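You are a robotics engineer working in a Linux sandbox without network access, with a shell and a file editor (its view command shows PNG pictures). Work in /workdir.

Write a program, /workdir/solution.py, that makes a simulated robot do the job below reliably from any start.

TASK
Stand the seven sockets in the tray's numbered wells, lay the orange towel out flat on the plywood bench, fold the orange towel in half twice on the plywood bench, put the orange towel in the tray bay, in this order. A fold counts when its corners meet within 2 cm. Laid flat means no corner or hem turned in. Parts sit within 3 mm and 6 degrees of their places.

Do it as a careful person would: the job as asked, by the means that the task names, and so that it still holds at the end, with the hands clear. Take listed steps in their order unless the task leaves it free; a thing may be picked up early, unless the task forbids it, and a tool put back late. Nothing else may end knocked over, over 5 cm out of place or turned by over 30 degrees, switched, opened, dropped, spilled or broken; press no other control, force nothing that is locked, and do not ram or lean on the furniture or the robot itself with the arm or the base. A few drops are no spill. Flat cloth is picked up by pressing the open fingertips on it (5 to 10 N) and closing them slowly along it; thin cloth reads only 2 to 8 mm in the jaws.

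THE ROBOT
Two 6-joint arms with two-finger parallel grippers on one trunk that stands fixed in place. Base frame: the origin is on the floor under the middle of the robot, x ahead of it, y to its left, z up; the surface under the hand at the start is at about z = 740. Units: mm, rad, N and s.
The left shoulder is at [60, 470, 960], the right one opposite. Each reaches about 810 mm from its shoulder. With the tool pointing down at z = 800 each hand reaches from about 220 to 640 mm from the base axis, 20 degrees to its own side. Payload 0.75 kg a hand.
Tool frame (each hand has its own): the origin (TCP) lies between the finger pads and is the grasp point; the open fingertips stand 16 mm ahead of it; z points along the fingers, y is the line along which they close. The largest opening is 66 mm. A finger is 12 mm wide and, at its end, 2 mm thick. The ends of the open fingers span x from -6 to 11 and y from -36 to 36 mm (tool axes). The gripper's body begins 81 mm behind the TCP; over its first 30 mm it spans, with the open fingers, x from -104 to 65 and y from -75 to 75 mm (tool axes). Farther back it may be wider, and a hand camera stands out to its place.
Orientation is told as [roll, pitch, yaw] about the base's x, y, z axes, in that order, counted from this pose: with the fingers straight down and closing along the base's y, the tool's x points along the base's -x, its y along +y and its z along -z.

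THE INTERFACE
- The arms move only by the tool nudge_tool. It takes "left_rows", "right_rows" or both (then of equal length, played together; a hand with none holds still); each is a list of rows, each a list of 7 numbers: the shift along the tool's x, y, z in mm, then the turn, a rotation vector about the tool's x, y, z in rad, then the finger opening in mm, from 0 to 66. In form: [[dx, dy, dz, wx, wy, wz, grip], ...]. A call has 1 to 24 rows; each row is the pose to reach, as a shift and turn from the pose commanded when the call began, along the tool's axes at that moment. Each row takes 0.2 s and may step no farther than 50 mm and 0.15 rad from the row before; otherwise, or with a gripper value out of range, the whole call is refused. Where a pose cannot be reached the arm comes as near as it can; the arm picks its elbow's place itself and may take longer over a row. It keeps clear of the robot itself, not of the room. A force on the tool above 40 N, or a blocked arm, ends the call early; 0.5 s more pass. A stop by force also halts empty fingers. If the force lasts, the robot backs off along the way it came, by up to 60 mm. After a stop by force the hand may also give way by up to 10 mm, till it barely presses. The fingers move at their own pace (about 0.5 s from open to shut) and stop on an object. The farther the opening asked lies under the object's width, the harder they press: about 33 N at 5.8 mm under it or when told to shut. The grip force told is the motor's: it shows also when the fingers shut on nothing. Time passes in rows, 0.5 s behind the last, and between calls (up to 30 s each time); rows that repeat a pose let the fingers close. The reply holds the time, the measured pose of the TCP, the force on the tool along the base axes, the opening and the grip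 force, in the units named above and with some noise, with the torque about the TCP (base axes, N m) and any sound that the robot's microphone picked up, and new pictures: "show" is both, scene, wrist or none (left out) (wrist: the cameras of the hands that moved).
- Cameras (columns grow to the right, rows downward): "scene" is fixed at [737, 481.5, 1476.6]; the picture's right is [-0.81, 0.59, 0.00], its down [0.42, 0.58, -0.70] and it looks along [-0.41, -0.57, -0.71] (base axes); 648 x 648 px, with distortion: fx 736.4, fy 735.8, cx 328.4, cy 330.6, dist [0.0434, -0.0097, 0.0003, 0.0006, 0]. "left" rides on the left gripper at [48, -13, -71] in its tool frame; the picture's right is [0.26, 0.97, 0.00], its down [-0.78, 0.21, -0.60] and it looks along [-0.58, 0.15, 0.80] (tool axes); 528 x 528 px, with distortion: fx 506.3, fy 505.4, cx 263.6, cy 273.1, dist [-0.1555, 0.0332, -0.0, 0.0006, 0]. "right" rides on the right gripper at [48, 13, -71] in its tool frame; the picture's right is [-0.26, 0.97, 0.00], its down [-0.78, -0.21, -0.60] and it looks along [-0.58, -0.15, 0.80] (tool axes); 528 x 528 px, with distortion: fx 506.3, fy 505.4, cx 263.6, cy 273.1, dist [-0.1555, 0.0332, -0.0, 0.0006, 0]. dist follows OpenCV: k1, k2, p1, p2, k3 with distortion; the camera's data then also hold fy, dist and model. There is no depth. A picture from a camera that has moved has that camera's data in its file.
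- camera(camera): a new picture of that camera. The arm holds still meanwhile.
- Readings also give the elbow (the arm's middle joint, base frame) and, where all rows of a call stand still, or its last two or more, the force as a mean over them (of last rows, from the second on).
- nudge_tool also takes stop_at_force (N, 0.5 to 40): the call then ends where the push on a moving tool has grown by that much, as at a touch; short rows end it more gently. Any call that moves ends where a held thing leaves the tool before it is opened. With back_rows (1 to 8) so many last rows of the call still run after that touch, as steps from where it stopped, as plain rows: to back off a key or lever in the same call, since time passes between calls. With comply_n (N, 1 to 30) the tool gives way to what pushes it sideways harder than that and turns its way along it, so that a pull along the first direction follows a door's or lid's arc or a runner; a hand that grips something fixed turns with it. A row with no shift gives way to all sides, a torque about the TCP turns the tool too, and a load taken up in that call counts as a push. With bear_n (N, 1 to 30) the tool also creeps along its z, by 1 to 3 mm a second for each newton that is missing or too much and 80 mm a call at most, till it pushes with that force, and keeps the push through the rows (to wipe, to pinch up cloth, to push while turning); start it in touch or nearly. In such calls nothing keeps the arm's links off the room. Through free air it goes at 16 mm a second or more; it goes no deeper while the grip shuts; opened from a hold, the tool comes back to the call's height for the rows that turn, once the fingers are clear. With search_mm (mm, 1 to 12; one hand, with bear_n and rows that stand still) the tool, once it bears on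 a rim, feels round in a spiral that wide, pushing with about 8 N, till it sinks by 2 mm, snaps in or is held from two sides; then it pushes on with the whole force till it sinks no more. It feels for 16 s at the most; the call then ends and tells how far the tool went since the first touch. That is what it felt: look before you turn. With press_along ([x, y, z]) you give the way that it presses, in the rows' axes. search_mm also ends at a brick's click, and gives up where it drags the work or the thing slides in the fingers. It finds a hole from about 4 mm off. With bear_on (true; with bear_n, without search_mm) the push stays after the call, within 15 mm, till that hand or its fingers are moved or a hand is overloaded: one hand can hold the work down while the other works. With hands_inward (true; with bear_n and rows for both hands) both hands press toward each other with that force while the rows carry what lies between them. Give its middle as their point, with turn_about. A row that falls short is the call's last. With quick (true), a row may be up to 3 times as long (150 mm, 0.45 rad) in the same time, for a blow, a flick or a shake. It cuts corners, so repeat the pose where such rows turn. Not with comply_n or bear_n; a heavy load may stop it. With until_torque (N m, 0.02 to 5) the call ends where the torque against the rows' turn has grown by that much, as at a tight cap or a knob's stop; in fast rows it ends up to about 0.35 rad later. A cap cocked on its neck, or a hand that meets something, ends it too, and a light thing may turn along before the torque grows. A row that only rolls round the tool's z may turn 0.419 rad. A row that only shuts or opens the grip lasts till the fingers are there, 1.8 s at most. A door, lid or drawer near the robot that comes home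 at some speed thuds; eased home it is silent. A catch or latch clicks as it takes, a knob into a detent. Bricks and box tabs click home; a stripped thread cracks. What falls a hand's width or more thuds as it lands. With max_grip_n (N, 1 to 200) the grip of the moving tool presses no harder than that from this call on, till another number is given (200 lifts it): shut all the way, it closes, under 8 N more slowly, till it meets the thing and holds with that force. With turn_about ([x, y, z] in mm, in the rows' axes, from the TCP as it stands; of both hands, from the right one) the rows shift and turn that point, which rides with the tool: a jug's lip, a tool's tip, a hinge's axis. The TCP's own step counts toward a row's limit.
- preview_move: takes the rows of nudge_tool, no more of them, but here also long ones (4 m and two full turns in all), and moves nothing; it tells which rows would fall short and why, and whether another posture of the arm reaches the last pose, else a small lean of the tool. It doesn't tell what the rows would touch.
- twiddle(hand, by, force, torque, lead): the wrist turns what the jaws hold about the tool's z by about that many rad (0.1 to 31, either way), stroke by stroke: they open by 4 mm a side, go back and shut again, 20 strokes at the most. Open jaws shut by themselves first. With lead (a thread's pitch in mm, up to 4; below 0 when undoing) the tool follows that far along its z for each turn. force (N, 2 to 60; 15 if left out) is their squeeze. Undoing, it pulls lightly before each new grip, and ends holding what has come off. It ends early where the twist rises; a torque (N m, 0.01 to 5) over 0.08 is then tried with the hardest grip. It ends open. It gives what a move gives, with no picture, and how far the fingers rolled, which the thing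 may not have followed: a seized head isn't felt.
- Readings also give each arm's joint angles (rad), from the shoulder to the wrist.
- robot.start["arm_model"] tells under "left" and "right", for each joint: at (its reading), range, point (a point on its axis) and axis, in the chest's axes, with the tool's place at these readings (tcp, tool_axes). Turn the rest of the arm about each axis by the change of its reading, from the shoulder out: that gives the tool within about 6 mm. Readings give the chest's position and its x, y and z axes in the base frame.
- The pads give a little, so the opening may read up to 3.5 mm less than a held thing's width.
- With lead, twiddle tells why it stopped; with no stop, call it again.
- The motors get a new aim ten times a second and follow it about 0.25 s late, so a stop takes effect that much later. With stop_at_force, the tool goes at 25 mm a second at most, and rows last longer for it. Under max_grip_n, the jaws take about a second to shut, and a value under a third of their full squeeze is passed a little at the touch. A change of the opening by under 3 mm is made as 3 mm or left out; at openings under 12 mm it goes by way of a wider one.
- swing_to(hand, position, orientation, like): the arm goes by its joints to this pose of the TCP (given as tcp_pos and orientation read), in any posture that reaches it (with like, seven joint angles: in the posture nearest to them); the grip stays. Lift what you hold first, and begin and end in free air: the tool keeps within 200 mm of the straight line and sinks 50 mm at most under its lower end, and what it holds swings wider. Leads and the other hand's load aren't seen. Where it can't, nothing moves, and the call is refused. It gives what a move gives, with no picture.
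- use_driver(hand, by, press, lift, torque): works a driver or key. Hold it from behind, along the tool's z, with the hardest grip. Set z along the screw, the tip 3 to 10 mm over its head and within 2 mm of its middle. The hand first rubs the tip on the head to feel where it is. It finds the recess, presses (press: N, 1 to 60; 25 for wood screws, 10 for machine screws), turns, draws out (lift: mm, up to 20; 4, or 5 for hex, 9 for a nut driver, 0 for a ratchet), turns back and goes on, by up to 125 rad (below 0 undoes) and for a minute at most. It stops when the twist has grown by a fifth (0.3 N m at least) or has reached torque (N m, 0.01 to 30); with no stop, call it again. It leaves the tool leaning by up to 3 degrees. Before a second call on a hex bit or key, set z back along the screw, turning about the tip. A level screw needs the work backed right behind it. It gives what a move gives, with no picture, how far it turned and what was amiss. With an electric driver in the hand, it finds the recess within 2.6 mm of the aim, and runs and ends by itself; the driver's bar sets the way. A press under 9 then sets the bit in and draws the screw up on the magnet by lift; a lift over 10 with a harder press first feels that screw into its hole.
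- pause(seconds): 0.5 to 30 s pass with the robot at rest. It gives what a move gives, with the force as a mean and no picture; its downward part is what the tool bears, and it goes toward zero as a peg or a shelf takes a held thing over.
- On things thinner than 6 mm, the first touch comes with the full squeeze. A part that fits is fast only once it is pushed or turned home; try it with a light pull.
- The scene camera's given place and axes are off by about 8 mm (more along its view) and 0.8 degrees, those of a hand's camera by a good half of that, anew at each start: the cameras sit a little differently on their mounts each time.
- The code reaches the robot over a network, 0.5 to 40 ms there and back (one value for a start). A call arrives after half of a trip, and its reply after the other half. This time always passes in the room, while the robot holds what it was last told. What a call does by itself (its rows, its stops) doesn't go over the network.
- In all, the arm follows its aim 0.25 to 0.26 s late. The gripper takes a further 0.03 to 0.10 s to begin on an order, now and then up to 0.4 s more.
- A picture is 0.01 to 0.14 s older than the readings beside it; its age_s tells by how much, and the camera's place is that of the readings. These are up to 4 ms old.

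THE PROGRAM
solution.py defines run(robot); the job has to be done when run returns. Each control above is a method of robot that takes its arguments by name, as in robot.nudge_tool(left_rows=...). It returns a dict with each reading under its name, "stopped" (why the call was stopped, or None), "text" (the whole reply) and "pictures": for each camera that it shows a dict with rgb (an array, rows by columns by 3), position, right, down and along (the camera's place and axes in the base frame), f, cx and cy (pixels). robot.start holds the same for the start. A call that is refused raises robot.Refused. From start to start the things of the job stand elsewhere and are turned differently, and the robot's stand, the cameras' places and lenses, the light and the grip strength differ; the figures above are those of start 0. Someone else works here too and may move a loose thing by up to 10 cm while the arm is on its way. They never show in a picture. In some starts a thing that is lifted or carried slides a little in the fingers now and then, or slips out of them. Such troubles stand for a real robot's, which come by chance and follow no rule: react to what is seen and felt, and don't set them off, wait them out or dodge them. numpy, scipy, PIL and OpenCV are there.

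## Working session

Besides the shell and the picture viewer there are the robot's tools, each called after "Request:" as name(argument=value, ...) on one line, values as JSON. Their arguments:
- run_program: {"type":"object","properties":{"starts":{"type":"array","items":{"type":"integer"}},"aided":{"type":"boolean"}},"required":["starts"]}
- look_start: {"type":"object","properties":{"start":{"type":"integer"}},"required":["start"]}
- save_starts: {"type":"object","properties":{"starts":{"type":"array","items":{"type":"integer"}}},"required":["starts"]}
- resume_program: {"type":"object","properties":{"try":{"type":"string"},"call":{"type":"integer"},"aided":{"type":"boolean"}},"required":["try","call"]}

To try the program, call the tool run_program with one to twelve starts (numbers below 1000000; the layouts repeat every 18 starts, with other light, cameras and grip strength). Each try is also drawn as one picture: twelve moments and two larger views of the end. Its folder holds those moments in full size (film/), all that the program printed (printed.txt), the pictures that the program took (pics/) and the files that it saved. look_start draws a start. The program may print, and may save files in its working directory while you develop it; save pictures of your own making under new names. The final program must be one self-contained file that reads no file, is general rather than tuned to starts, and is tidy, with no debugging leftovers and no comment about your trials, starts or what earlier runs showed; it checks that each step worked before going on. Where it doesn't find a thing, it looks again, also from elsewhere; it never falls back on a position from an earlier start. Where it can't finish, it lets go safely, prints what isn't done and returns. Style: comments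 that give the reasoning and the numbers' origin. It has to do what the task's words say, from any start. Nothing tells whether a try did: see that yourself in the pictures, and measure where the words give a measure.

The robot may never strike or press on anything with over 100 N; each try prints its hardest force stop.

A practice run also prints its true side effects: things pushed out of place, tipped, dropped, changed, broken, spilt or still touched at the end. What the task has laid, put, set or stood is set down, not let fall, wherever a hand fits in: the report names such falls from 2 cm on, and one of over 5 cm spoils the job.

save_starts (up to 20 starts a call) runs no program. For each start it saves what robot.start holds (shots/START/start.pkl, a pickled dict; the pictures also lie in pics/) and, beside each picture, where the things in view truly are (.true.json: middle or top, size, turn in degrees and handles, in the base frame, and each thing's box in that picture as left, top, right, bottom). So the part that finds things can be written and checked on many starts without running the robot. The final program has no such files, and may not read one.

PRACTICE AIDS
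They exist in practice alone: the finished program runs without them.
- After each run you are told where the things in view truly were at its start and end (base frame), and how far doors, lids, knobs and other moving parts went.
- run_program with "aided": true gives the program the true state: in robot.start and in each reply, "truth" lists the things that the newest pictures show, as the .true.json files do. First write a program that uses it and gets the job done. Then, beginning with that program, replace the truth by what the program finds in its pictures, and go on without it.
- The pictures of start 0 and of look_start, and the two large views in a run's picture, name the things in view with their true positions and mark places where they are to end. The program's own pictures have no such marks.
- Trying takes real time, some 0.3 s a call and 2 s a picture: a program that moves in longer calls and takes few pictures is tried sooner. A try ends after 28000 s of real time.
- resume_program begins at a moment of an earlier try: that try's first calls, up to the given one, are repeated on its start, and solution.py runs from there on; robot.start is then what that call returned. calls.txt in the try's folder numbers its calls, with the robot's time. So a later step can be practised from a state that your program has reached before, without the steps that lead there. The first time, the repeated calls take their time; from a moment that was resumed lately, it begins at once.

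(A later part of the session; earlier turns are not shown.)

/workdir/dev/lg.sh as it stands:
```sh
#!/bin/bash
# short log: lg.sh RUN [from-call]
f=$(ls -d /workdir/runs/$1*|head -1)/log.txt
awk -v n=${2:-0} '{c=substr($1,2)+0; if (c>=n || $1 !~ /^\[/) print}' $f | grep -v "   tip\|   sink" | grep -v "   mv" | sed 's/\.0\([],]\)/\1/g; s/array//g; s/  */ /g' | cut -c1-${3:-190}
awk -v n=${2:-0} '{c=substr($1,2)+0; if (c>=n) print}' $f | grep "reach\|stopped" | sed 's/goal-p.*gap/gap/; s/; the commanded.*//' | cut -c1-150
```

```bash
cd /workdir && cat dev/mk.sh dev/harness.py dev/tw.py dev/t13.py dev/lib.py dev/tl.sh dev/sc.py dev/sl.sh; ls runs | tail -15
```

```text
#!/bin/bash
cd /workdir; cat src/[a-y]_*.py dev/harness.py dev/tw.py dev/$1.py > solution.py; python3 dev/names.py solution.py; date
# ---- development only ----
import pickle, time, os, traceback, sys
np.set_printoptions(precision=1, suppress=True, linewidth=220)
LOG = open('log.txt', 'w'); PICS = []; DEV = {'calls': 0, 'tag': '', 'truth': {}, 't': 0, 'n': {}}
def dbg(*a):
    print(f"[{DEV['calls']} {DEV['t']:.0f}s]", *[f'{x:.2f}' if isinstance(x, float) else x for x in a], file=LOG, flush=True)
def dbg_move(hands, plans, reply, options):
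    for arm in plans:
        p, R = arm.pose; g, G = arm.goal
        dbg('   mv', arm.name[0], 'tip', arm.tip, 'goal-p', g - p, 'rot', np.degrees(turn_vector(G @ R.T)), 'F', arm.force, 'gap', arm.gap,
            reply['stopped'] or '', [l for l in reply['text'].split('\n') if not l.startswith(('left_', 'right_', 'chest', 't:')) and 'joints allow' not in l] or '')
def dbg_img(name, img):
    DEV['k'] = DEV.get('k', 0) + 1
    cv2.imwrite(f"dbg_{DEV['calls']:03d}_{name}.jpg", img[..., ::-1] if img.ndim == 3 else img)
class Spy:
    def __init__(s, robot): s.r = robot; s.start = robot.start; s.Refused = robot.Refused; s.note(robot.start)
    def note(s, res):
        DEV['t'] = res.get('t', DEV['t'])
        for t in res.get('truth', None) or []: DEV['truth'][t['name']] = t
    def __getattr__(s, name):
        def call(**kw):
            res = getattr(s.r, name)(**kw); DEV['calls'] += 1; s.note(res); return res
        return call
def spy_pictures():
    def wrap_(fn, kind):
        def inner(self, *a):
            v = fn(self, *a); DEV['tag'] = sys._getframe(1).f_code.co_name
            cam = a[0].name if a else 'scene'
            PICS.append(dict(call=DEV['calls'], cam=cam, tag=DEV['tag'], png=cv2.imencode('.png', v.rgb, [cv2.IMWRITE_PNG_COMPRESSION, 1])[1], pos=v.pos, axes=v.axes, focal=v.focal, centre=v.centre, dist=v.dist,
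                             free=np.packbits(v.free), truth=dict(DEV['truth']), poses={m.name: (*m.pose, m.gap) for m in self.arms}, tray=self.tray and (*self.tray.pos[:2], self.tray.yaw)))
            return v
        return inner
    Hands.look = wrap_(Hands.look, 'hand'); Hands.look_scene = wrap_(Hands.look_scene, 'scene')
spy_pictures()
def freeze(o):
    if isinstance(o, (Arm, Tray)): return {'__cls__': type(o).__name__, **o.__dict__}
    return o
def thaw(o):
    if isinstance(o, dict) and '__cls__' in o:
        x = object.__new__(globals()[o['__cls__']]); x.__dict__.update({k: v for k, v in o.items() if k != '__cls__'}); return x
    return o
def checkpoint(cell, name):
    st = {k: freeze(v) for k, v in cell.__dict__.items() if k not in ('robot', 'arms') and isinstance(freeze(v), (dict, tuple, list, set, float, int, np.ndarray, type(None))) and k not in ('loose',)}
    try: pickle.dump((DEV['calls'], st, DEV['truth']), open(f'ck_{name}.pkl', 'wb'))
    except Exception as e: dbg('checkpoint failed', e)
    dbg('CHECKPOINT', name, DEV['calls'])
def restore(robot, cls, base=None, call=0):
    import glob
    best, dist = None, 10
    for f in sorted(glob.glob('/workdir/runs/*/ck_*.pkl'), key=os.path.getmtime):
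        n, st, tr = pickle.load(open(f, 'rb'))
        if 'left_tcp_pos' not in robot.start: continue
        d = max(np.abs(st[h]['read'][0] - robot.start[h + '_tcp_pos']).max() for h in ('left', 'right'))
        if d <= dist + 0.01: best, dist = (f, n, st, tr), d
    dbg('match', dist, robot.start.get('t'), robot.start.get('left_tcp_pos'), robot.start.get('right_tcp_pos'))
    if base: best = (base, call, *pickle.load(open(glob.glob(f'/workdir/runs/{base}*/ck_*.pkl')[0], 'rb'))[1:])
    f, n, st, tr = best
    cell = object.__new__(cls); cell.__dict__.update({k: thaw(v) for k, v in st.items()}); cell.robot = robot; cell.arms = (cell.left, cell.right)
    if base:
        for arm in cell.arms: arm.note(robot.start); arm.command = arm.read; arm.grip = 0.0 if arm.gap < 20 else arm.gap
    cell.let_go_at = []
    DEV['calls'] = n; DEV['truth'] = {**tr, **DEV['truth']}; dbg('restored', f)
    return cell
def true_of(cell, name):
    t = DEV['truth'][name]; return t
def shift_of(cell): return at(cell.tray.pos - DEV['truth']['call-out tray']['centre'], 0)
WORDS = dict(zip(SIZES, 'eleven thirteen fifteen seventeen nineteen twenty-two twenty-four'.split()))
def run(robot):
    t0 = time.time()
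    try: experiment(Spy(robot))
    except Exception: print(traceback.format_exc()[-1200:]); dbg(traceback.format_exc())
    finally:
        pickle.dump(PICS, open('views.pkl', 'wb')); dbg('real time', time.time() - t0)
def mine(cell, p):
    """truth frame -> my frame"""
    T = DEV['truth']['call-out tray']['centre']; return cell.tray.place(p[0] - T[0], p[1] - T[1], p[2] - BENCH)
def sock(size): return DEV['truth'][WORDS[size] + ' millimetre socket']
def towel(c):
    t = DEV['truth']['orange towel']; return np.array([mine(c, p) for p in t['own_corners']]), t
def snap(c, note='', *arms):
    c.look_scene()
    for a in arms: c.look(a)
    P, t = towel(c); dbg('TOWEL', note, P.round().tolist(), 'open', t.get('lies_open'), 'top', t.get('top_z'), 'sides', np.linalg.norm(P - np.roll(P, -1, 0), axis=1), [a.gap for a in c.arms]); return P
def over(c, arm, target, h=420):
    pose = c.overhead(arm, target, h)
    if pose: c.travel(arm, pose, grip=OPEN); return c.look(arm)
def yaw_of(arm): return lean_and_yaw(arm.goal[1])[1]
SCANS = []
def dbg_snap(c, note):
    if DEV['truth']: snap(c, note)
def dbg_scan(c, grid, mask, shape):
    P = None
    if 'orange towel' in DEV['truth']:
        P, t = towel(c); dbg('SCAN area', round(shape.area / LONG / SHORT, 3), 'open', t.get('lies_open'), 'top', t.get('top_z'), P.round().tolist(), np.linalg.norm(P - np.roll(P, -1, 0), axis=1))
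    else: dbg('SCAN area', round(shape.area / LONG / SHORT, 3))
    for tip in shape.tips()[:6]:
        d = np.linalg.norm((P - tip.point)[:, :2], axis=1) if P is not None else np.zeros(1)
        dbg('      tip', tip.point[:2], float(tip.score), np.array(tip.features) * [57.3, 1, 1, 1], f'c{d.argmin()} {d.min():.0f}')
    SCANS.append(dict(call=DEV['calls'], low=grid.low, mask=np.packbits(mask), shape=mask.shape, truth=P)); pickle.dump(SCANS, open('scans.pkl', 'wb'))
def spots(c, P): q = c.tray.local(P); return np.c_[q[:, 0] + 250, -TRAY_HALF[1] - q[:, 1], q[:, 2]].round().astype(int).tolist()
def tell(c, note):
    c.look_scene(); P, t = towel(c); dbg('TOWEL', note, spots(c, P), 'open', t.get('lies_open'), 'top', t.get('top_z'), 'tips', spots(c, np.array([a.tip for a in c.arms])), [a.gap for a in c.arms]); return P
def pull(c, arm, point, inward, target, inset=INSET, lift=18, look=False):
    hold = at(point, BENCH) + inset * inward; pose = c.pinch_pose(arm, hold, inward)[1]
    if pose is None: dbg('no pose'); return
    ok = c.pinch(arm, pose); y = yaw_of(arm)
    if look: c.look(arm)
    goal = at(target, BENCH) + inset * inward
    s = c.sweep({arm: [(hold + lift * UP, y), (goal + lift * UP, y), (goal + 6 * UP, y)]}, speed=100)
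    if look: c.look(arm)
    c.release(arm); dbg('pulled', ok, s)
class Job(SocketWork, TowelWork): pass
def report_sockets(c):
    c.look_scene()
    T = DEV['truth']['call-out tray']; tr = Tray(*T['centre'][:2], np.radians(T['yaw'] + 90))
    out = []
    for z in SIZES:
        t = sock(z); e = np.array(t['centre']) - (tr.well(z) + (HEIGHT[z] / 2 - WELL_DEPTH) * UP)
        out.append(f"{z}:{norm(e):.1f}/{t.get('tilt')}")
    dbg('SOCKETS', ' '.join(out), T['centre'], T['yaw'])
def next_params():
    import json
    q = json.load(open('/workdir/dev/queue.json')); P = q.pop(0) if len(q) > 1 else q[0]
    try: json.dump(q, open('/workdir/dev/queue.json', 'w'))
    except Exception as e: dbg('queue not writable', e)
    dbg('PARAMS', P); return P
def true_corners(c):
    P, _ = towel(c); m = P.mean(0)
    P = P[np.argsort([(bearing(p - m) - np.pi / 2) % (2 * np.pi) for p in P])]
    return [Tip(at(p, BENCH), unit(at(unit(P[k - 1] - p) + unit(P[(k + 1) % 4] - p), 0)), 1.0) for k, p in enumerate(P)]
P = {}; CAP = 1500
def closeups(c, shape, before, stage):
    if before == 0:
        if stage == 1: tell(c, 'flat')
    elif shape.area < 0.6 * LONG * SHORT and before in (1, 2, 3):
        T, _ = towel(c); tips = shape.corners(); tell(c, f'RESULT{before}')
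        near = [min(tips, key=lambda t: norm(t.point - p)) for p in T]
        for tip in {id(t): t for t in near}.values() if len({id(t) for t in near}) <= 2 else ():
            for sight in ([-UP] if before == 1 else [-UP, unit(tip.inward - 1.2 * UP)]):
                arm = c.look_down(tip.point + 25 * tip.inward + 15 * UP, 240, sight)
                if arm: c.look(arm)
        if stage == before + 1: checkpoint(c, f's{stage}_{DEV["calls"]}')
    if DEV['t'] > CAP and stage in (0, 1): raise Stuck('time')
def experiment(robot):
    c = Job(robot); c.calibrate(); k = int(abs(robot.start['left_tcp_pos'][0]) * 10)
    try: c.stand_sockets()
    except Stuck as e: dbg('STUCK', e)
    c.park(*c.arms); checkpoint(c, 'sockets'); c.look_scene(); report_sockets(c)
    try:
        while True:
            k += 1; P['hold'] = (48, 66)[k % 2]; dbg('PARAMS', P)
            shape = c.handle_towel(); dbg('DONE')
            if DEV['t'] > CAP - 250: break
            c.upset(shape)
    except Stuck as e: dbg('STUCK', e)
    c.give_up_hold(); c.review_wells(); c.park(*c.arms); tell(c, 'END'); report_sockets(c)
import glob, sys, pickle, json, time
import numpy as np
np.set_printoptions(precision=2, suppress=True, linewidth=200)
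def dbg(*a): 
    if VERB[0]: print(*a)
VERB=[True]
def dbg_move(*a): pass
def dbg_pic(*a,**k): pass
def dbg_img(*a,**k): pass
dbg_scan=dbg_snap=dbg_img
for f in sorted(glob.glob('/workdir/src/[a-y]_*.py')): exec(compile(open(f).read(), f, 'exec'))
from vis import tile, start, truth, loadpic
def views(run):
    out=[]
    for d in pickle.load(open(sorted(glob.glob(f'/workdir/runs/{run}*/views.pkl'),key=len)[0],'rb')):
        v=object.__new__(View); v.__dict__.update(d); v.rgb=cv2.imdecode(d['png'],1); n=v.rgb.shape[0]; v.edge_maps={}
        v.free=np.unpackbits(d['free'])[:n*n].reshape(n,n).astype(bool)
        v.tray=d['tray'] and Tray(*d['tray']); out.append(v)
    return out
def show(m): return np.ascontiguousarray(m[::-1,::-1])
def label(im,t): 
    im=im.copy(); cv2.putText(im,str(t),(4,16),0,.55,(0,0,0),3); cv2.putText(im,str(t),(4,16),0,.55,(255,255,0),1); return im
WORDS = dict(zip(SIZES, 'eleven thirteen fifteen seventeen nineteen twenty-two twenty-four'.split()))

def mine(v,p):
    T=v.truth['call-out tray']['centre']; return v.tray.place(p[0]-T[0],p[1]-T[1],p[2]-BENCH)
def sock(v,z): return v.truth[WORDS[z]+' millimetre socket']
def dots(im,v,P,col=(0,255,0),r=12,k=1,off=(0,0)):
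    for p in v.project(P):
        if abs(p).max()<2000: cv2.circle(im,(int(((p[0]-off[0]+.5)*k-.5)*16),int(((p[1]-off[1]+.5)*k-.5)*16)),r,col,-1,cv2.LINE_AA,4)
def crop_socket(v,s,text='',n=300):
    P=s.outline(v.pos)[0]+s.top; px=v.project(P); c=(px.max(0)+px.min(0))/2; w=int(max(np.ptp(px,axis=0).max()*1.25,40)); o=(c-w/2).astype(int)
    im=cv2.getRectSubPix(v.rgb,(w,w),(o[0]+(w-1)/2,o[1]+(w-1)/2)); im=cv2.resize((255*(im/255.)**.7).astype(np.uint8),(n,n),interpolation=cv2.INTER_CUBIC)
    dots(im,v,P,k=n/w,off=o,r=16); return label(im,text)
def thaw(o):
    if isinstance(o, dict) and '__cls__' in o:
        x = object.__new__(globals()[o['__cls__']]); x.__dict__.update({k: v for k, v in o.items() if k != '__cls__'}); return x
    return o
def cell(path='/workdir/runs/011_start7/ck_sockets.pkl', cls=None):
    n,st,tr=pickle.load(open(path,'rb'))
    c=object.__new__(cls or TowelWork); c.__dict__.update({k:thaw(v) for k,v in st.items()}); c.arms=(c.left,c.right); return c
#!/bin/bash
# compact towel log
./lg.sh $1 ${2:-0} 170 | grep "pinch\|PAIR\|STAGE\|fits 434 290\|fits 434.00 290\|stopped\|held thing\|reach\|force" | sed 's/ miss \[[^]]*\]//; s/ force \[[^]]*\]//; s/ [0-9]*s\]/]/; s/\.[0-9]*\([] ]\)/\1/g; s/pinch //; s/left/L/; s/right/R/' | awk '{printf "%s%s", $0, ($2=="STAGE")?"\n":" | "}' | cut -c1-${3:-420}; echo
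# sheet of scans: sc.py [-n NCOL] RUN...  (mosaic + outline + tips + true corners)
from lib import *
args=sys.argv[1:]; ncol=6
if args[0]=='-n': ncol=int(args[1]); args=args[2:]
ims=[]
for run in args:
    lo,hi=0,9999
    if ':' in run: run,r=run.split(':'); lo,hi=(int(x) for x in r.split('-'))
    vs=views(run); sc=pickle.load(open(sorted(glob.glob(f'/workdir/runs/{run}*/scans.pkl'),key=len)[0],'rb')); prev=0
    for s in sc:
        mine_=[v for v in vs if v.tag=='scan' and prev<v.call<=s['call']]; prev=s['call']
        if not lo<=s['call']<=hi: continue
        g=Grid(s['low'],s['low']+np.array(s['shape'])-1.001,1.0); g.shape=s['shape']; im=np.zeros(s['shape']+(3,),np.uint8)
        for v in mine_[::-1]:
            a,seen=v.resample(g.points(744)); im[seen]=a[seen]
        m=np.unpackbits(s['mask'])[:np.prod(s['shape'])].reshape(s['shape']).astype(bool); sh=Shape(g,m)
        def px(p): i=g.index(p); return int(i[1]),int(i[0])
        for p in sh.ring[::3]: cv2.circle(im,px(p),1,(0,255,255),-1)
        if s['truth'] is not None:
            for p in s['truth']: cv2.circle(im,px(p),9,(0,0,255),3)
        for t in sh.tips()[:5]: cv2.line(im,px(t.point),px(t.point-(8+50*t.score)*t.inward),(0,255,0),4)
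        y0=130 if g.index(sh.middle)[1]<680 else 370
        k=1584/ncol/660
        ims.append(label(cv2.resize(show(im[40:540,y0:y0+660]),None,fx=k,fy=k,interpolation=cv2.INTER_AREA),f"{run[-2:]} {s['call']}"))
    while len(ims)%ncol and len(args)>1 and hi==9999: ims.append(ims[0]*0)
tile(ims,ncol,'/tmp/o.png')
#!/bin/bash
# socket log
f=$(ls -d /workdir/runs/$1*|head -1)/log.txt
awk '/CHECKPOINT sockets/{exit} {print}' $f | awk -v n=${2:-0} -v m=${3:-9999} '{c=substr($1,2)+0; if (c>=n && c<=m) print}' | grep -v "   sink\|fingers\|\] left \[\|\] right \[\|calibrated\|\] tray" | awk '!/   mv/ || /held thing|force|reach/' | sed 's/np.float64//g; s/array//g; s/\.0\([],]\)/\1/g; s/  */ /g; s/goal-p.*gap/gap/; s/; the commanded.*//; s/\[ /[/g' | cut -c1-${4:-170}
036_start7
037_start1
038_start1
039_start18
039_start19
039_start20
039_start21
039_start23
039_start24
039_start25
039_start27
039_start29
039_start31
039_start32
039_start33
```

```bash
cd /workdir/dev && ./tl.sh 039_start25 246 300 | head -30; python3 sc.py -n 6 039_start25 039_start33
```

```text
[252] STAGE 0 0 0
[259] R tip [ 362 -300 739] lean 0 GAP 2.50 | [270] STAGE 0 0 0
[270] PAIR 0 [ 303 -135 740 ] [ 560 -519 740 ] | [276] L tip [ 330 -148 742] lean 0 GAP 4.10 | [281] R tip [ 561 -499 738] lean 0 GAP 3.70 | [297] STAGE 0 0 0
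[297] PAIR 0 [ 275 -141 740 ] [ 297 -662 740 ] | [303] L tip [ 288 -162 742] lean 0 GAP 2.30 | [310] R tip [ 299 -641 738] lean 0 GAP 4.80 | [326] STAGE 0 0 0
[326] PAIR 0 [ 314 -142 740 ] [ 526 -482 740 ] | [332] L tip [ 322 -166 742] lean 0 GAP 3.50 | [337] R tip [ 506 -482 738] lean 0 GAP 3.70 | [355] fits 434 290 [-14 -22 8 -29] 13 0.90 | [355] STAGE 0 0 0
[361] R tip [ 290 -567 738] lean 0 GAP 4.10 | [372] STAGE 0 0 0
[372] PAIR 0 [ 304 -145 740 ] [ 579 -477 740 ] | [378] L tip [ 325 -157 742] lean 0 GAP 3.90 | [383] R tip [ 572 -456 741 ] lean 0 GAP 8.50 | [399] STAGE 0 0 0
[407] R tip [ 490 -476 739 ] lean 0 GAP 3.70 | [415] STAGE 0 0 0
[415] PAIR 0 [ 299 -122 740 ] [ 517 -557 740 ] | [421] L tip [ 316 -139 742] lean 0 GAP 3.90 | [426] R tip [ 506 -541 741] lean 0 GAP 6.90 | [442] STAGE 0 0 0
[442] PAIR 0 [ 292 -159 740 ] [ 508 -497 740 ] | [448] L tip [ 313 -178 743] lean 0 GAP 4.40 | [453] R tip [ 489 -503 741] lean 0 GAP 4.80 | [471] STAGE 0 0 0
[476] R tip [ 555 -565 738] lean 0 GAP 3.00 | [483] STAGE 0 0 0
[483] PAIR 0 [ 309 -119 740 ] [ 444 -518 740 ] | [489] L tip [ 308 -140 742] lean 0 GAP 2.50 | [494] R tip [ 446 -497 741 ] lean 0 GAP 6.20 | [510] STAGE 0 0 0
[516] R tip [ 428 -565 738] lean 0 GAP 4.10 | [523] STAGE 0 0 0
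[523] PAIR 0 [ 296 -123 740 ] [ 537 -475 740] | [530] L tip [ 302 -149 742 ] lean 0 GAP 2.30 | [535] R tip [ 513 -472 738] lean 0 GAP 3.70 | [551] STAGE 0 0 0
[557] R tip [ 414 -199 741] lean 0 GAP 6.40 | [566] STAGE 0 0 0
[566] PAIR 0 [ 308 -113 740 ] [ 550 -527 740 ] | [572] L tip [ 318 -132 742] lean 0 GAP 5.30 | [577] R tip [ 535 -520 742] lean 0 GAP 8.30 | [597] STAGE 0 0 0
[597] PAIR 0 [ 309 -154 740 ] [ 317 -637 740 ] | [604] L tip [ 306 -178 742] lean 0 GAP 2.50 | [609] R tip [ 305 -617 743 ] lean 0 GAP 8.30 | [629] STAGE 0 0 0
[634] R tip [ 312 -638 745] lean 0 GAP 11.00 | [645] STAGE 0 0 0
[645] PAIR 0 [ 294 -111 740 ] [ 557 -478 740 ] | [652] L tip [ 316 -130 741] lean 0 GAP 6.90 | [657] R tip [ 557 -456 741] lean 0 GAP 6.20 | [673] STAGE 0 0 0
[678] R tip [ 320 -154 739] lean 0 GAP 4.10 | [687] STAGE 0 0 0
[687] PAIR 0 [ 293 -123 740 ] [ 624 -418 740 ] | [693] L tip [ 299 -148 742] lean 0 GAP 4.10 | [698] R tip [ 604 -410 738] lean 0 GAP 6.90 | [717] STAGE 0 0 0
[723] R tip [ 422 -161 742] lean 0 GAP 3.90 | [732] STAGE 0 0 0
[732] PAIR 0 [ 271 -137 740 ] [ 590 -543 740 ] | [738] L tip [ 296 -151 742] lean 0 GAP 1.80 | [743] R tip [ 583 -525 738] lean 0 GAP 5.30 | [761] STAGE 0 0 0
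[761] PAIR 0 [ 301 -158 740 ] [ 554 -514 740 ] | [767] L tip [ 311 -179 743] lean 0 GAP 2.50 | [772] R tip [ 532 -508 741] lean 0 GAP 6.40 | [790] fits 434 290 [-32 -6 0 -27] 29 0.88 | [790] STAGE 0 0 0
[257]    mv r tip [ 360 -299  739] gap 55 stopped in row 8 (R hand): the force on the tool passed its limit at 40 N (the readings ar | [258]    mv r tip [ 361  -300  739] gap 21 stopped in row 12 (R hand): the held thing L the tool | [308]    mv r tip [ 300 -640  738] gap 44 stopped in row 10 (R han
```

View /tmp/o.png

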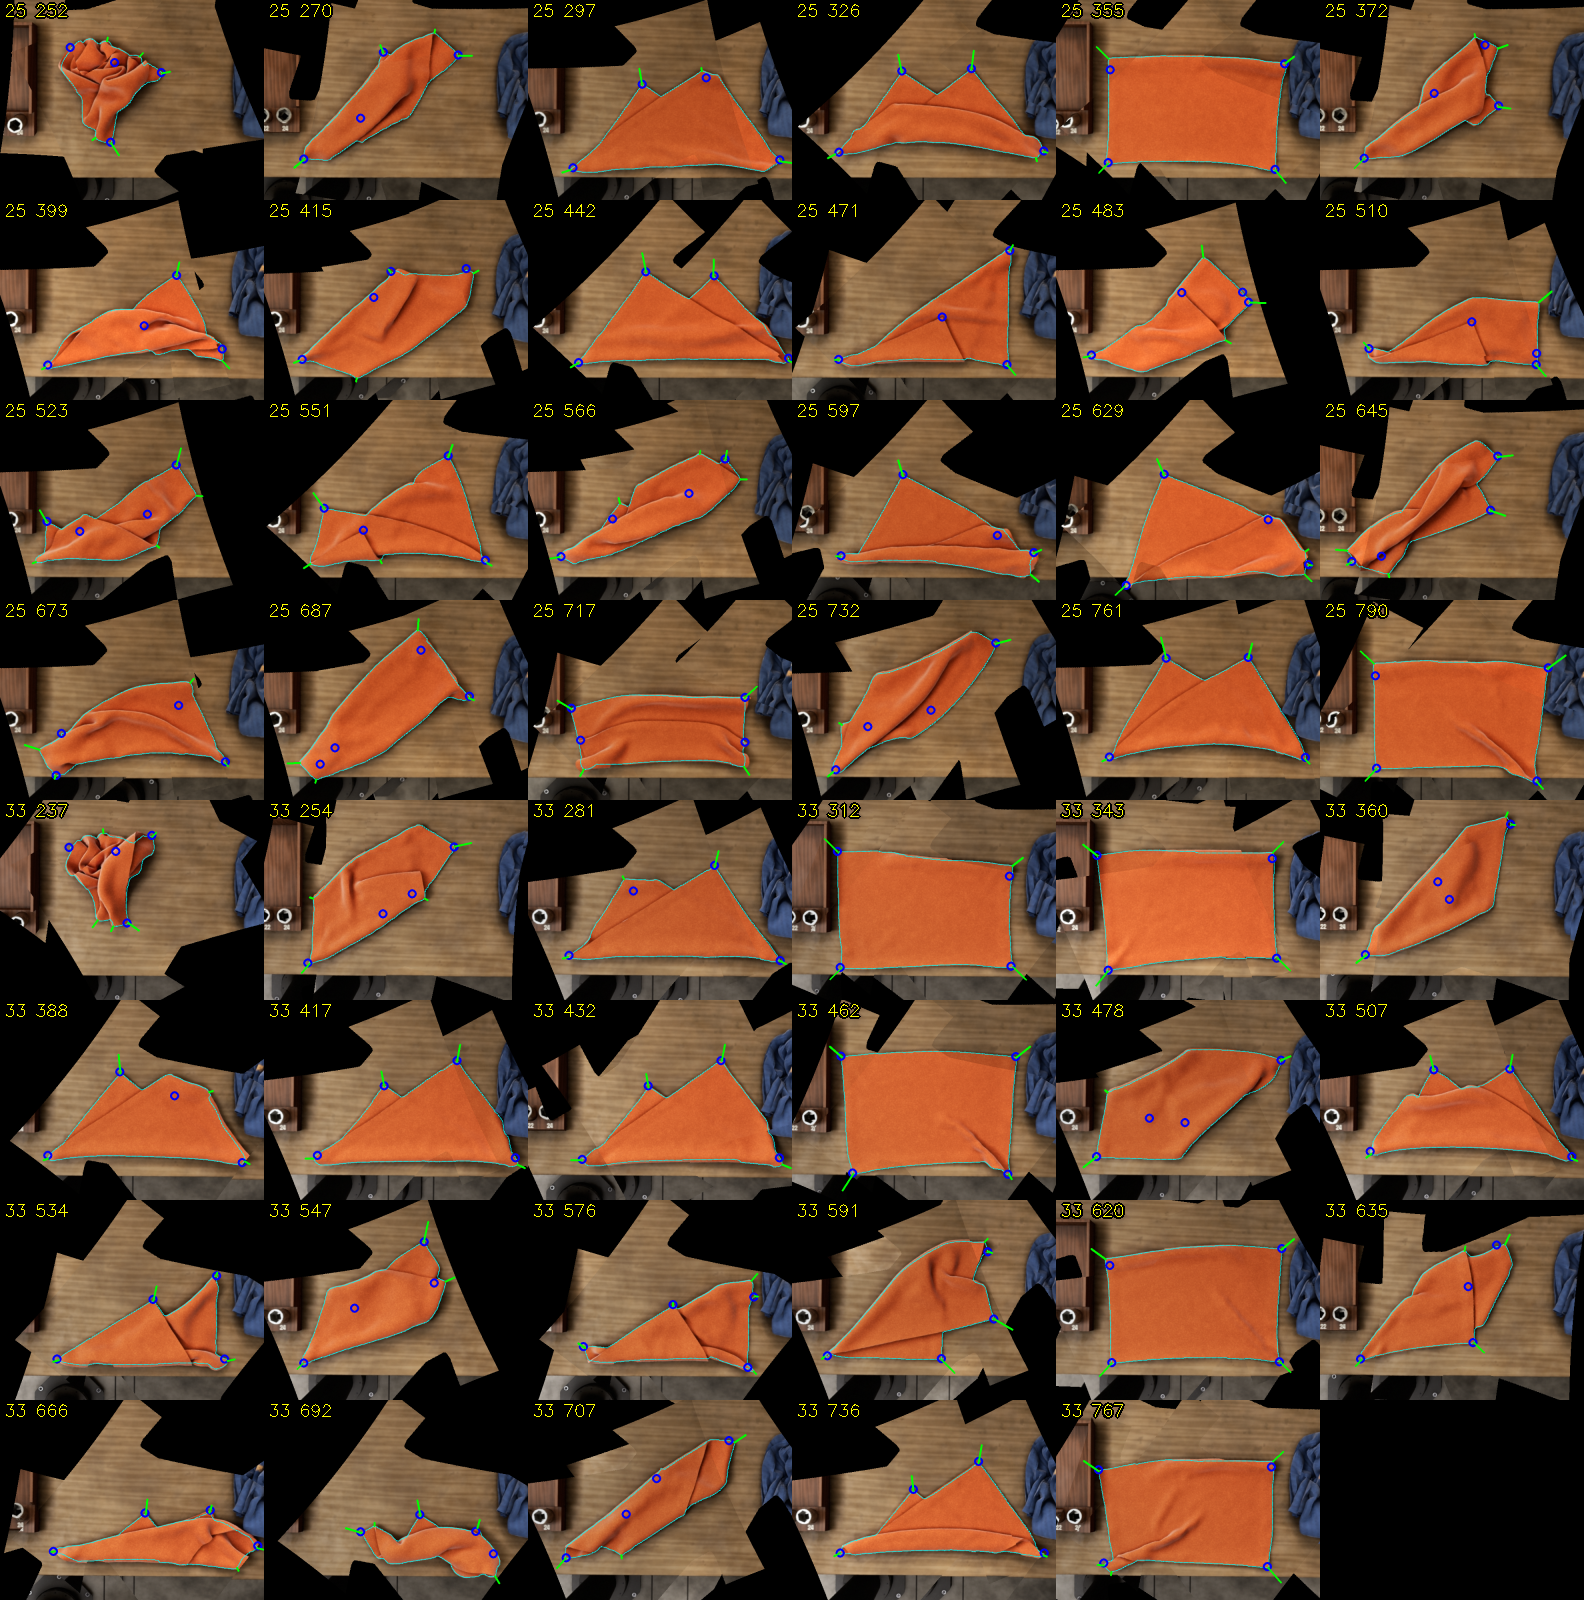

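```bash
cd /workdir/dev && python3 sc.py -n 8 039_start20 039_start31 039_start24 039_start29; ls /workdir; ls /workdir/runs/036_start7 | head -20
```

```text
__pycache__
dev
log.txt
pics
runs
shots
solution.py
src
src_bak_1430
src_bak_1630
src_bak_1640
start0
calls.txt
ck_sockets.pkl
film
film.png
log.txt
pics
printed.txt
scans.pkl
solution.py
views.pkl
```

View /tmp/o.png

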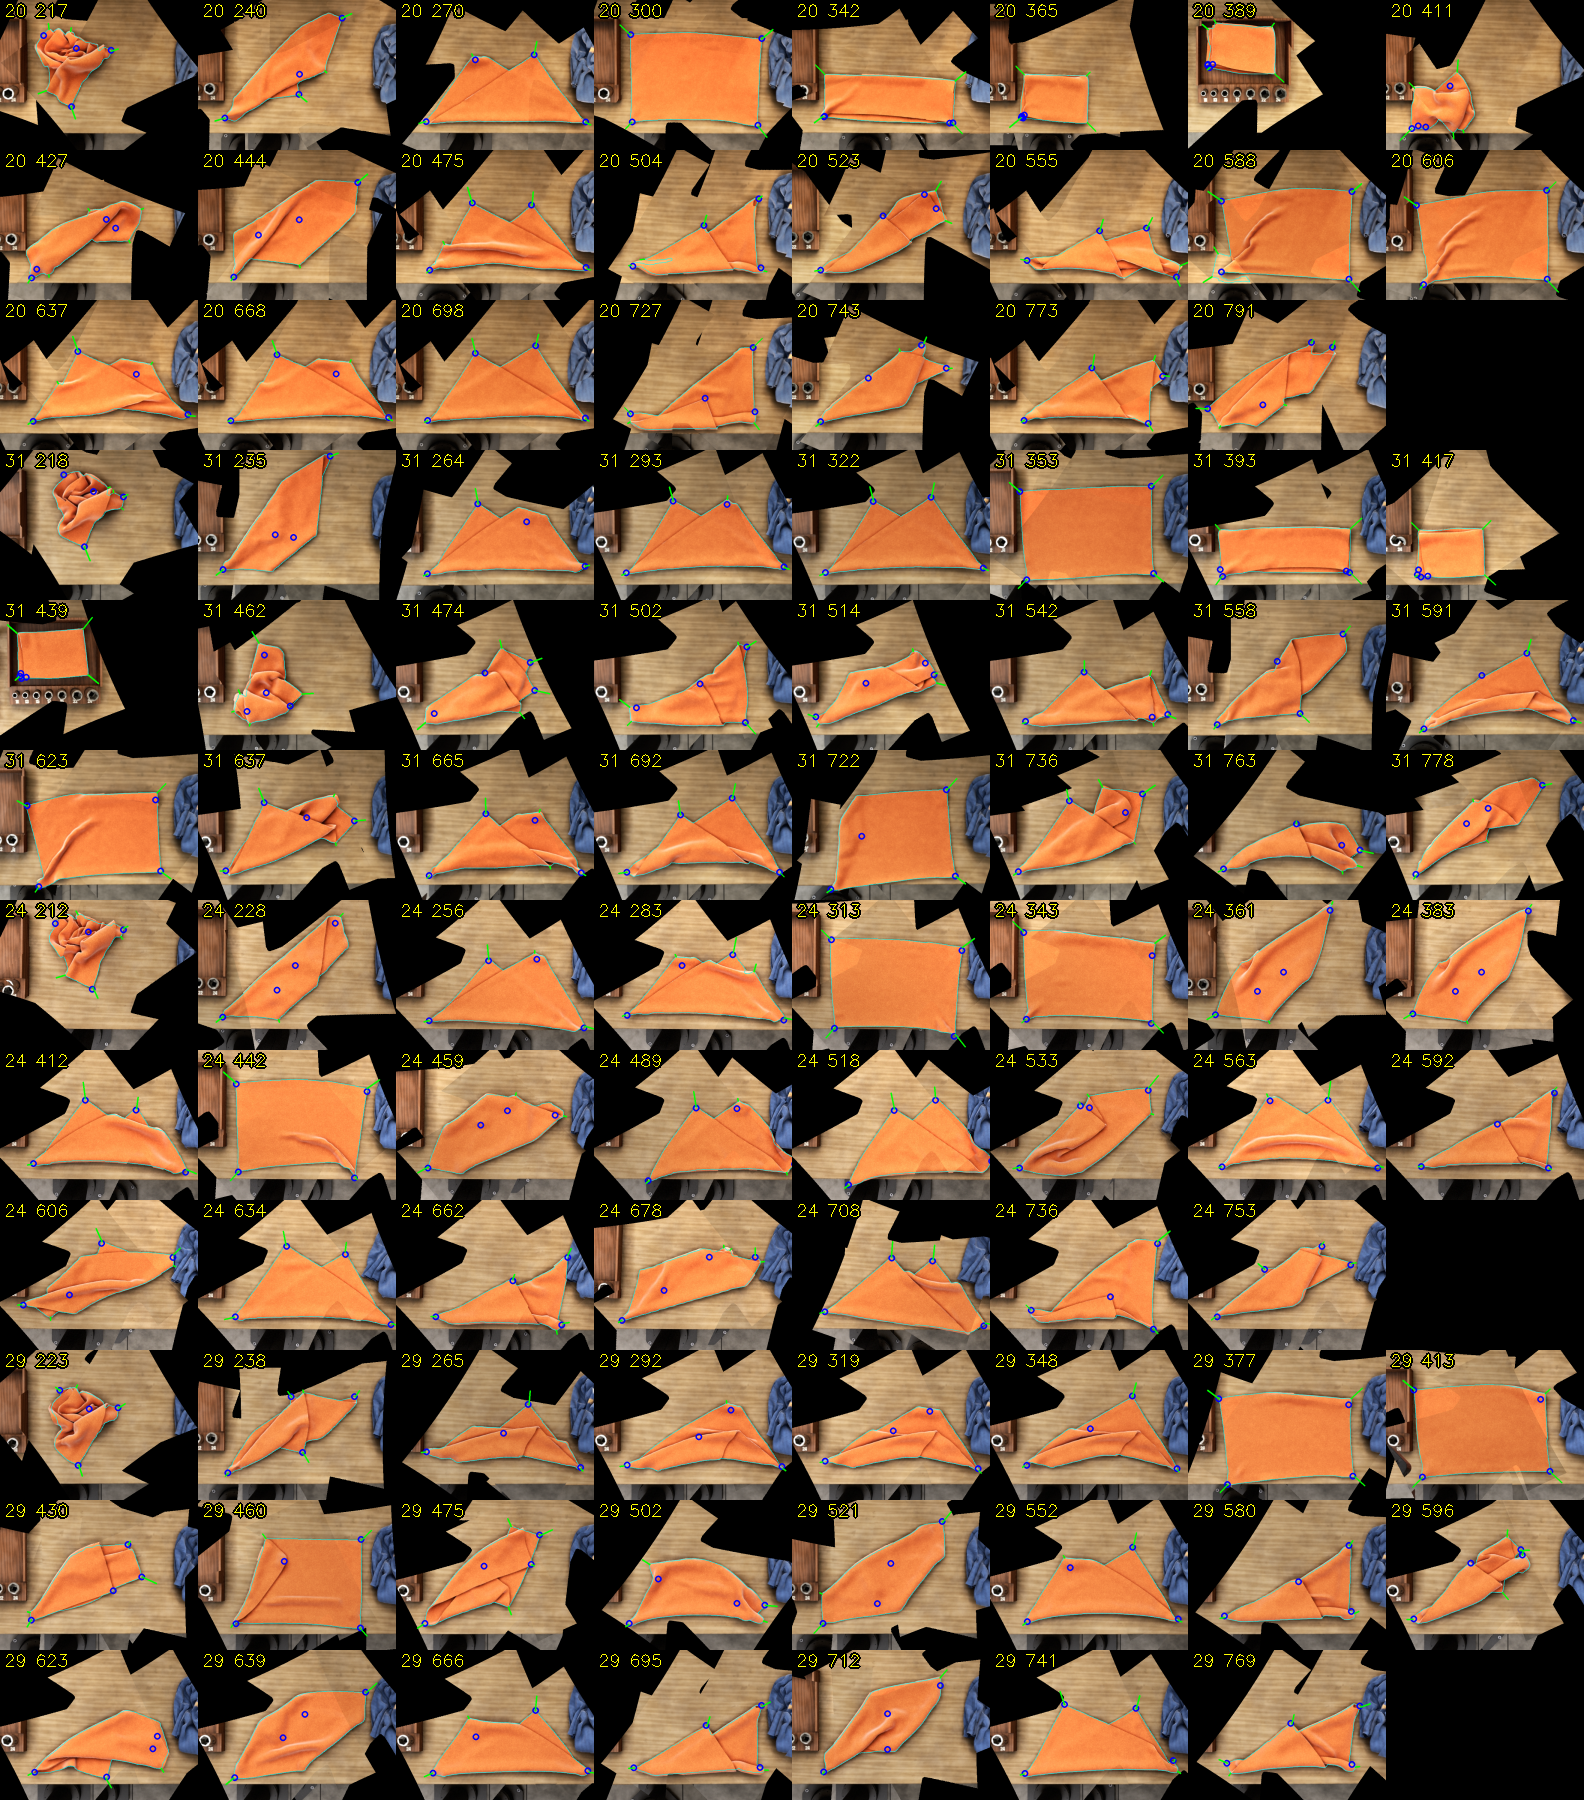

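```bash
cd /workdir/dev && sed -n '/def shake_out/,/def pair_poses/p;/def spread/,/def upset/p;/^NEAR/p;/^SPAN/p' ../runs/036_start7/solution.py; ls -d ../runs/036*; python3 sc.py -n 8 $(ls -d ../runs/036* | xargs -n1 basename)
```

```text
SPAN = 410.0        # between the hands when a long hem is just taut
NEAR, SIDE = 48.0, 44.0
    def shake_out(self, tips, poses, yaws):
        """Lift the towel by two tips, draw it taut between them and lay it down towards the robot."""
        left, right = self.arms
        if not self.lift_by_two(poses) or self.abreast(yaws, (200, 350, norm(left.tip - right.tip) - 15)):
            return self.give_up_hold()
        span = DIAGONAL - 2 * INSET if norm(tips[0].point - tips[1].point) > LONG + 20 else SPAN
        dbg_snap(self, "hang")  #DBG
        far = next(x for x in range(390, 150, -5) if left.holding_pose(self.spot(x, SIDE, 260), yaws[left], left.outward(self.spot(x, SIDE)), most=1.7, slack=10))
        if self.abreast(yaws, (far, 320, span), (far, 270, span), (far - 25, 215, span), (NEAR + 40, 45, span), (NEAR, 10, span)):
            return self.give_up_hold()
        dbg_snap(self, "laid")  #DBG
        self.let_go_at = [(arm.tip, 1.0 if span > SPAN else tip.score) for arm, tip in zip(self.arms, tips)]
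        self.release(left, right)

    # ---- spreading ----

    def pair_poses(self, a, b):
    def spread(self, shape):
        """Take the towel a step nearer to lying flat."""
        tips = shape.tips()
        for point, score in self.let_go_at:     # a corner stays creased from the pinch
            for tip in sorted(tips, key=lambda tip: norm(tip.hold - point))[:1]:
                tip.score = max(tip.score, 0.9 * score) if norm(tip.hold - point) < 30 else tip.score
        self.let_go_at = []
        pair = self.best_pair(tips)
        if pair:
            return self.shake_out(*pair)
        tips = [tip for tip in tips if self.trail_pose(tip)[0]]
        if not tips:
            return self.upset(shape)
        return self.trail(max(tips, key=lambda tip: (0.15 + tip.score) * norm(tip.point - shape.middle) ** 2))

    def upset(self, shape):
../runs/036_start11
../runs/036_start13
../runs/036_start14
../runs/036_start3
../runs/036_start4
../runs/036_start5
../runs/036_start6
../runs/036_start7
```

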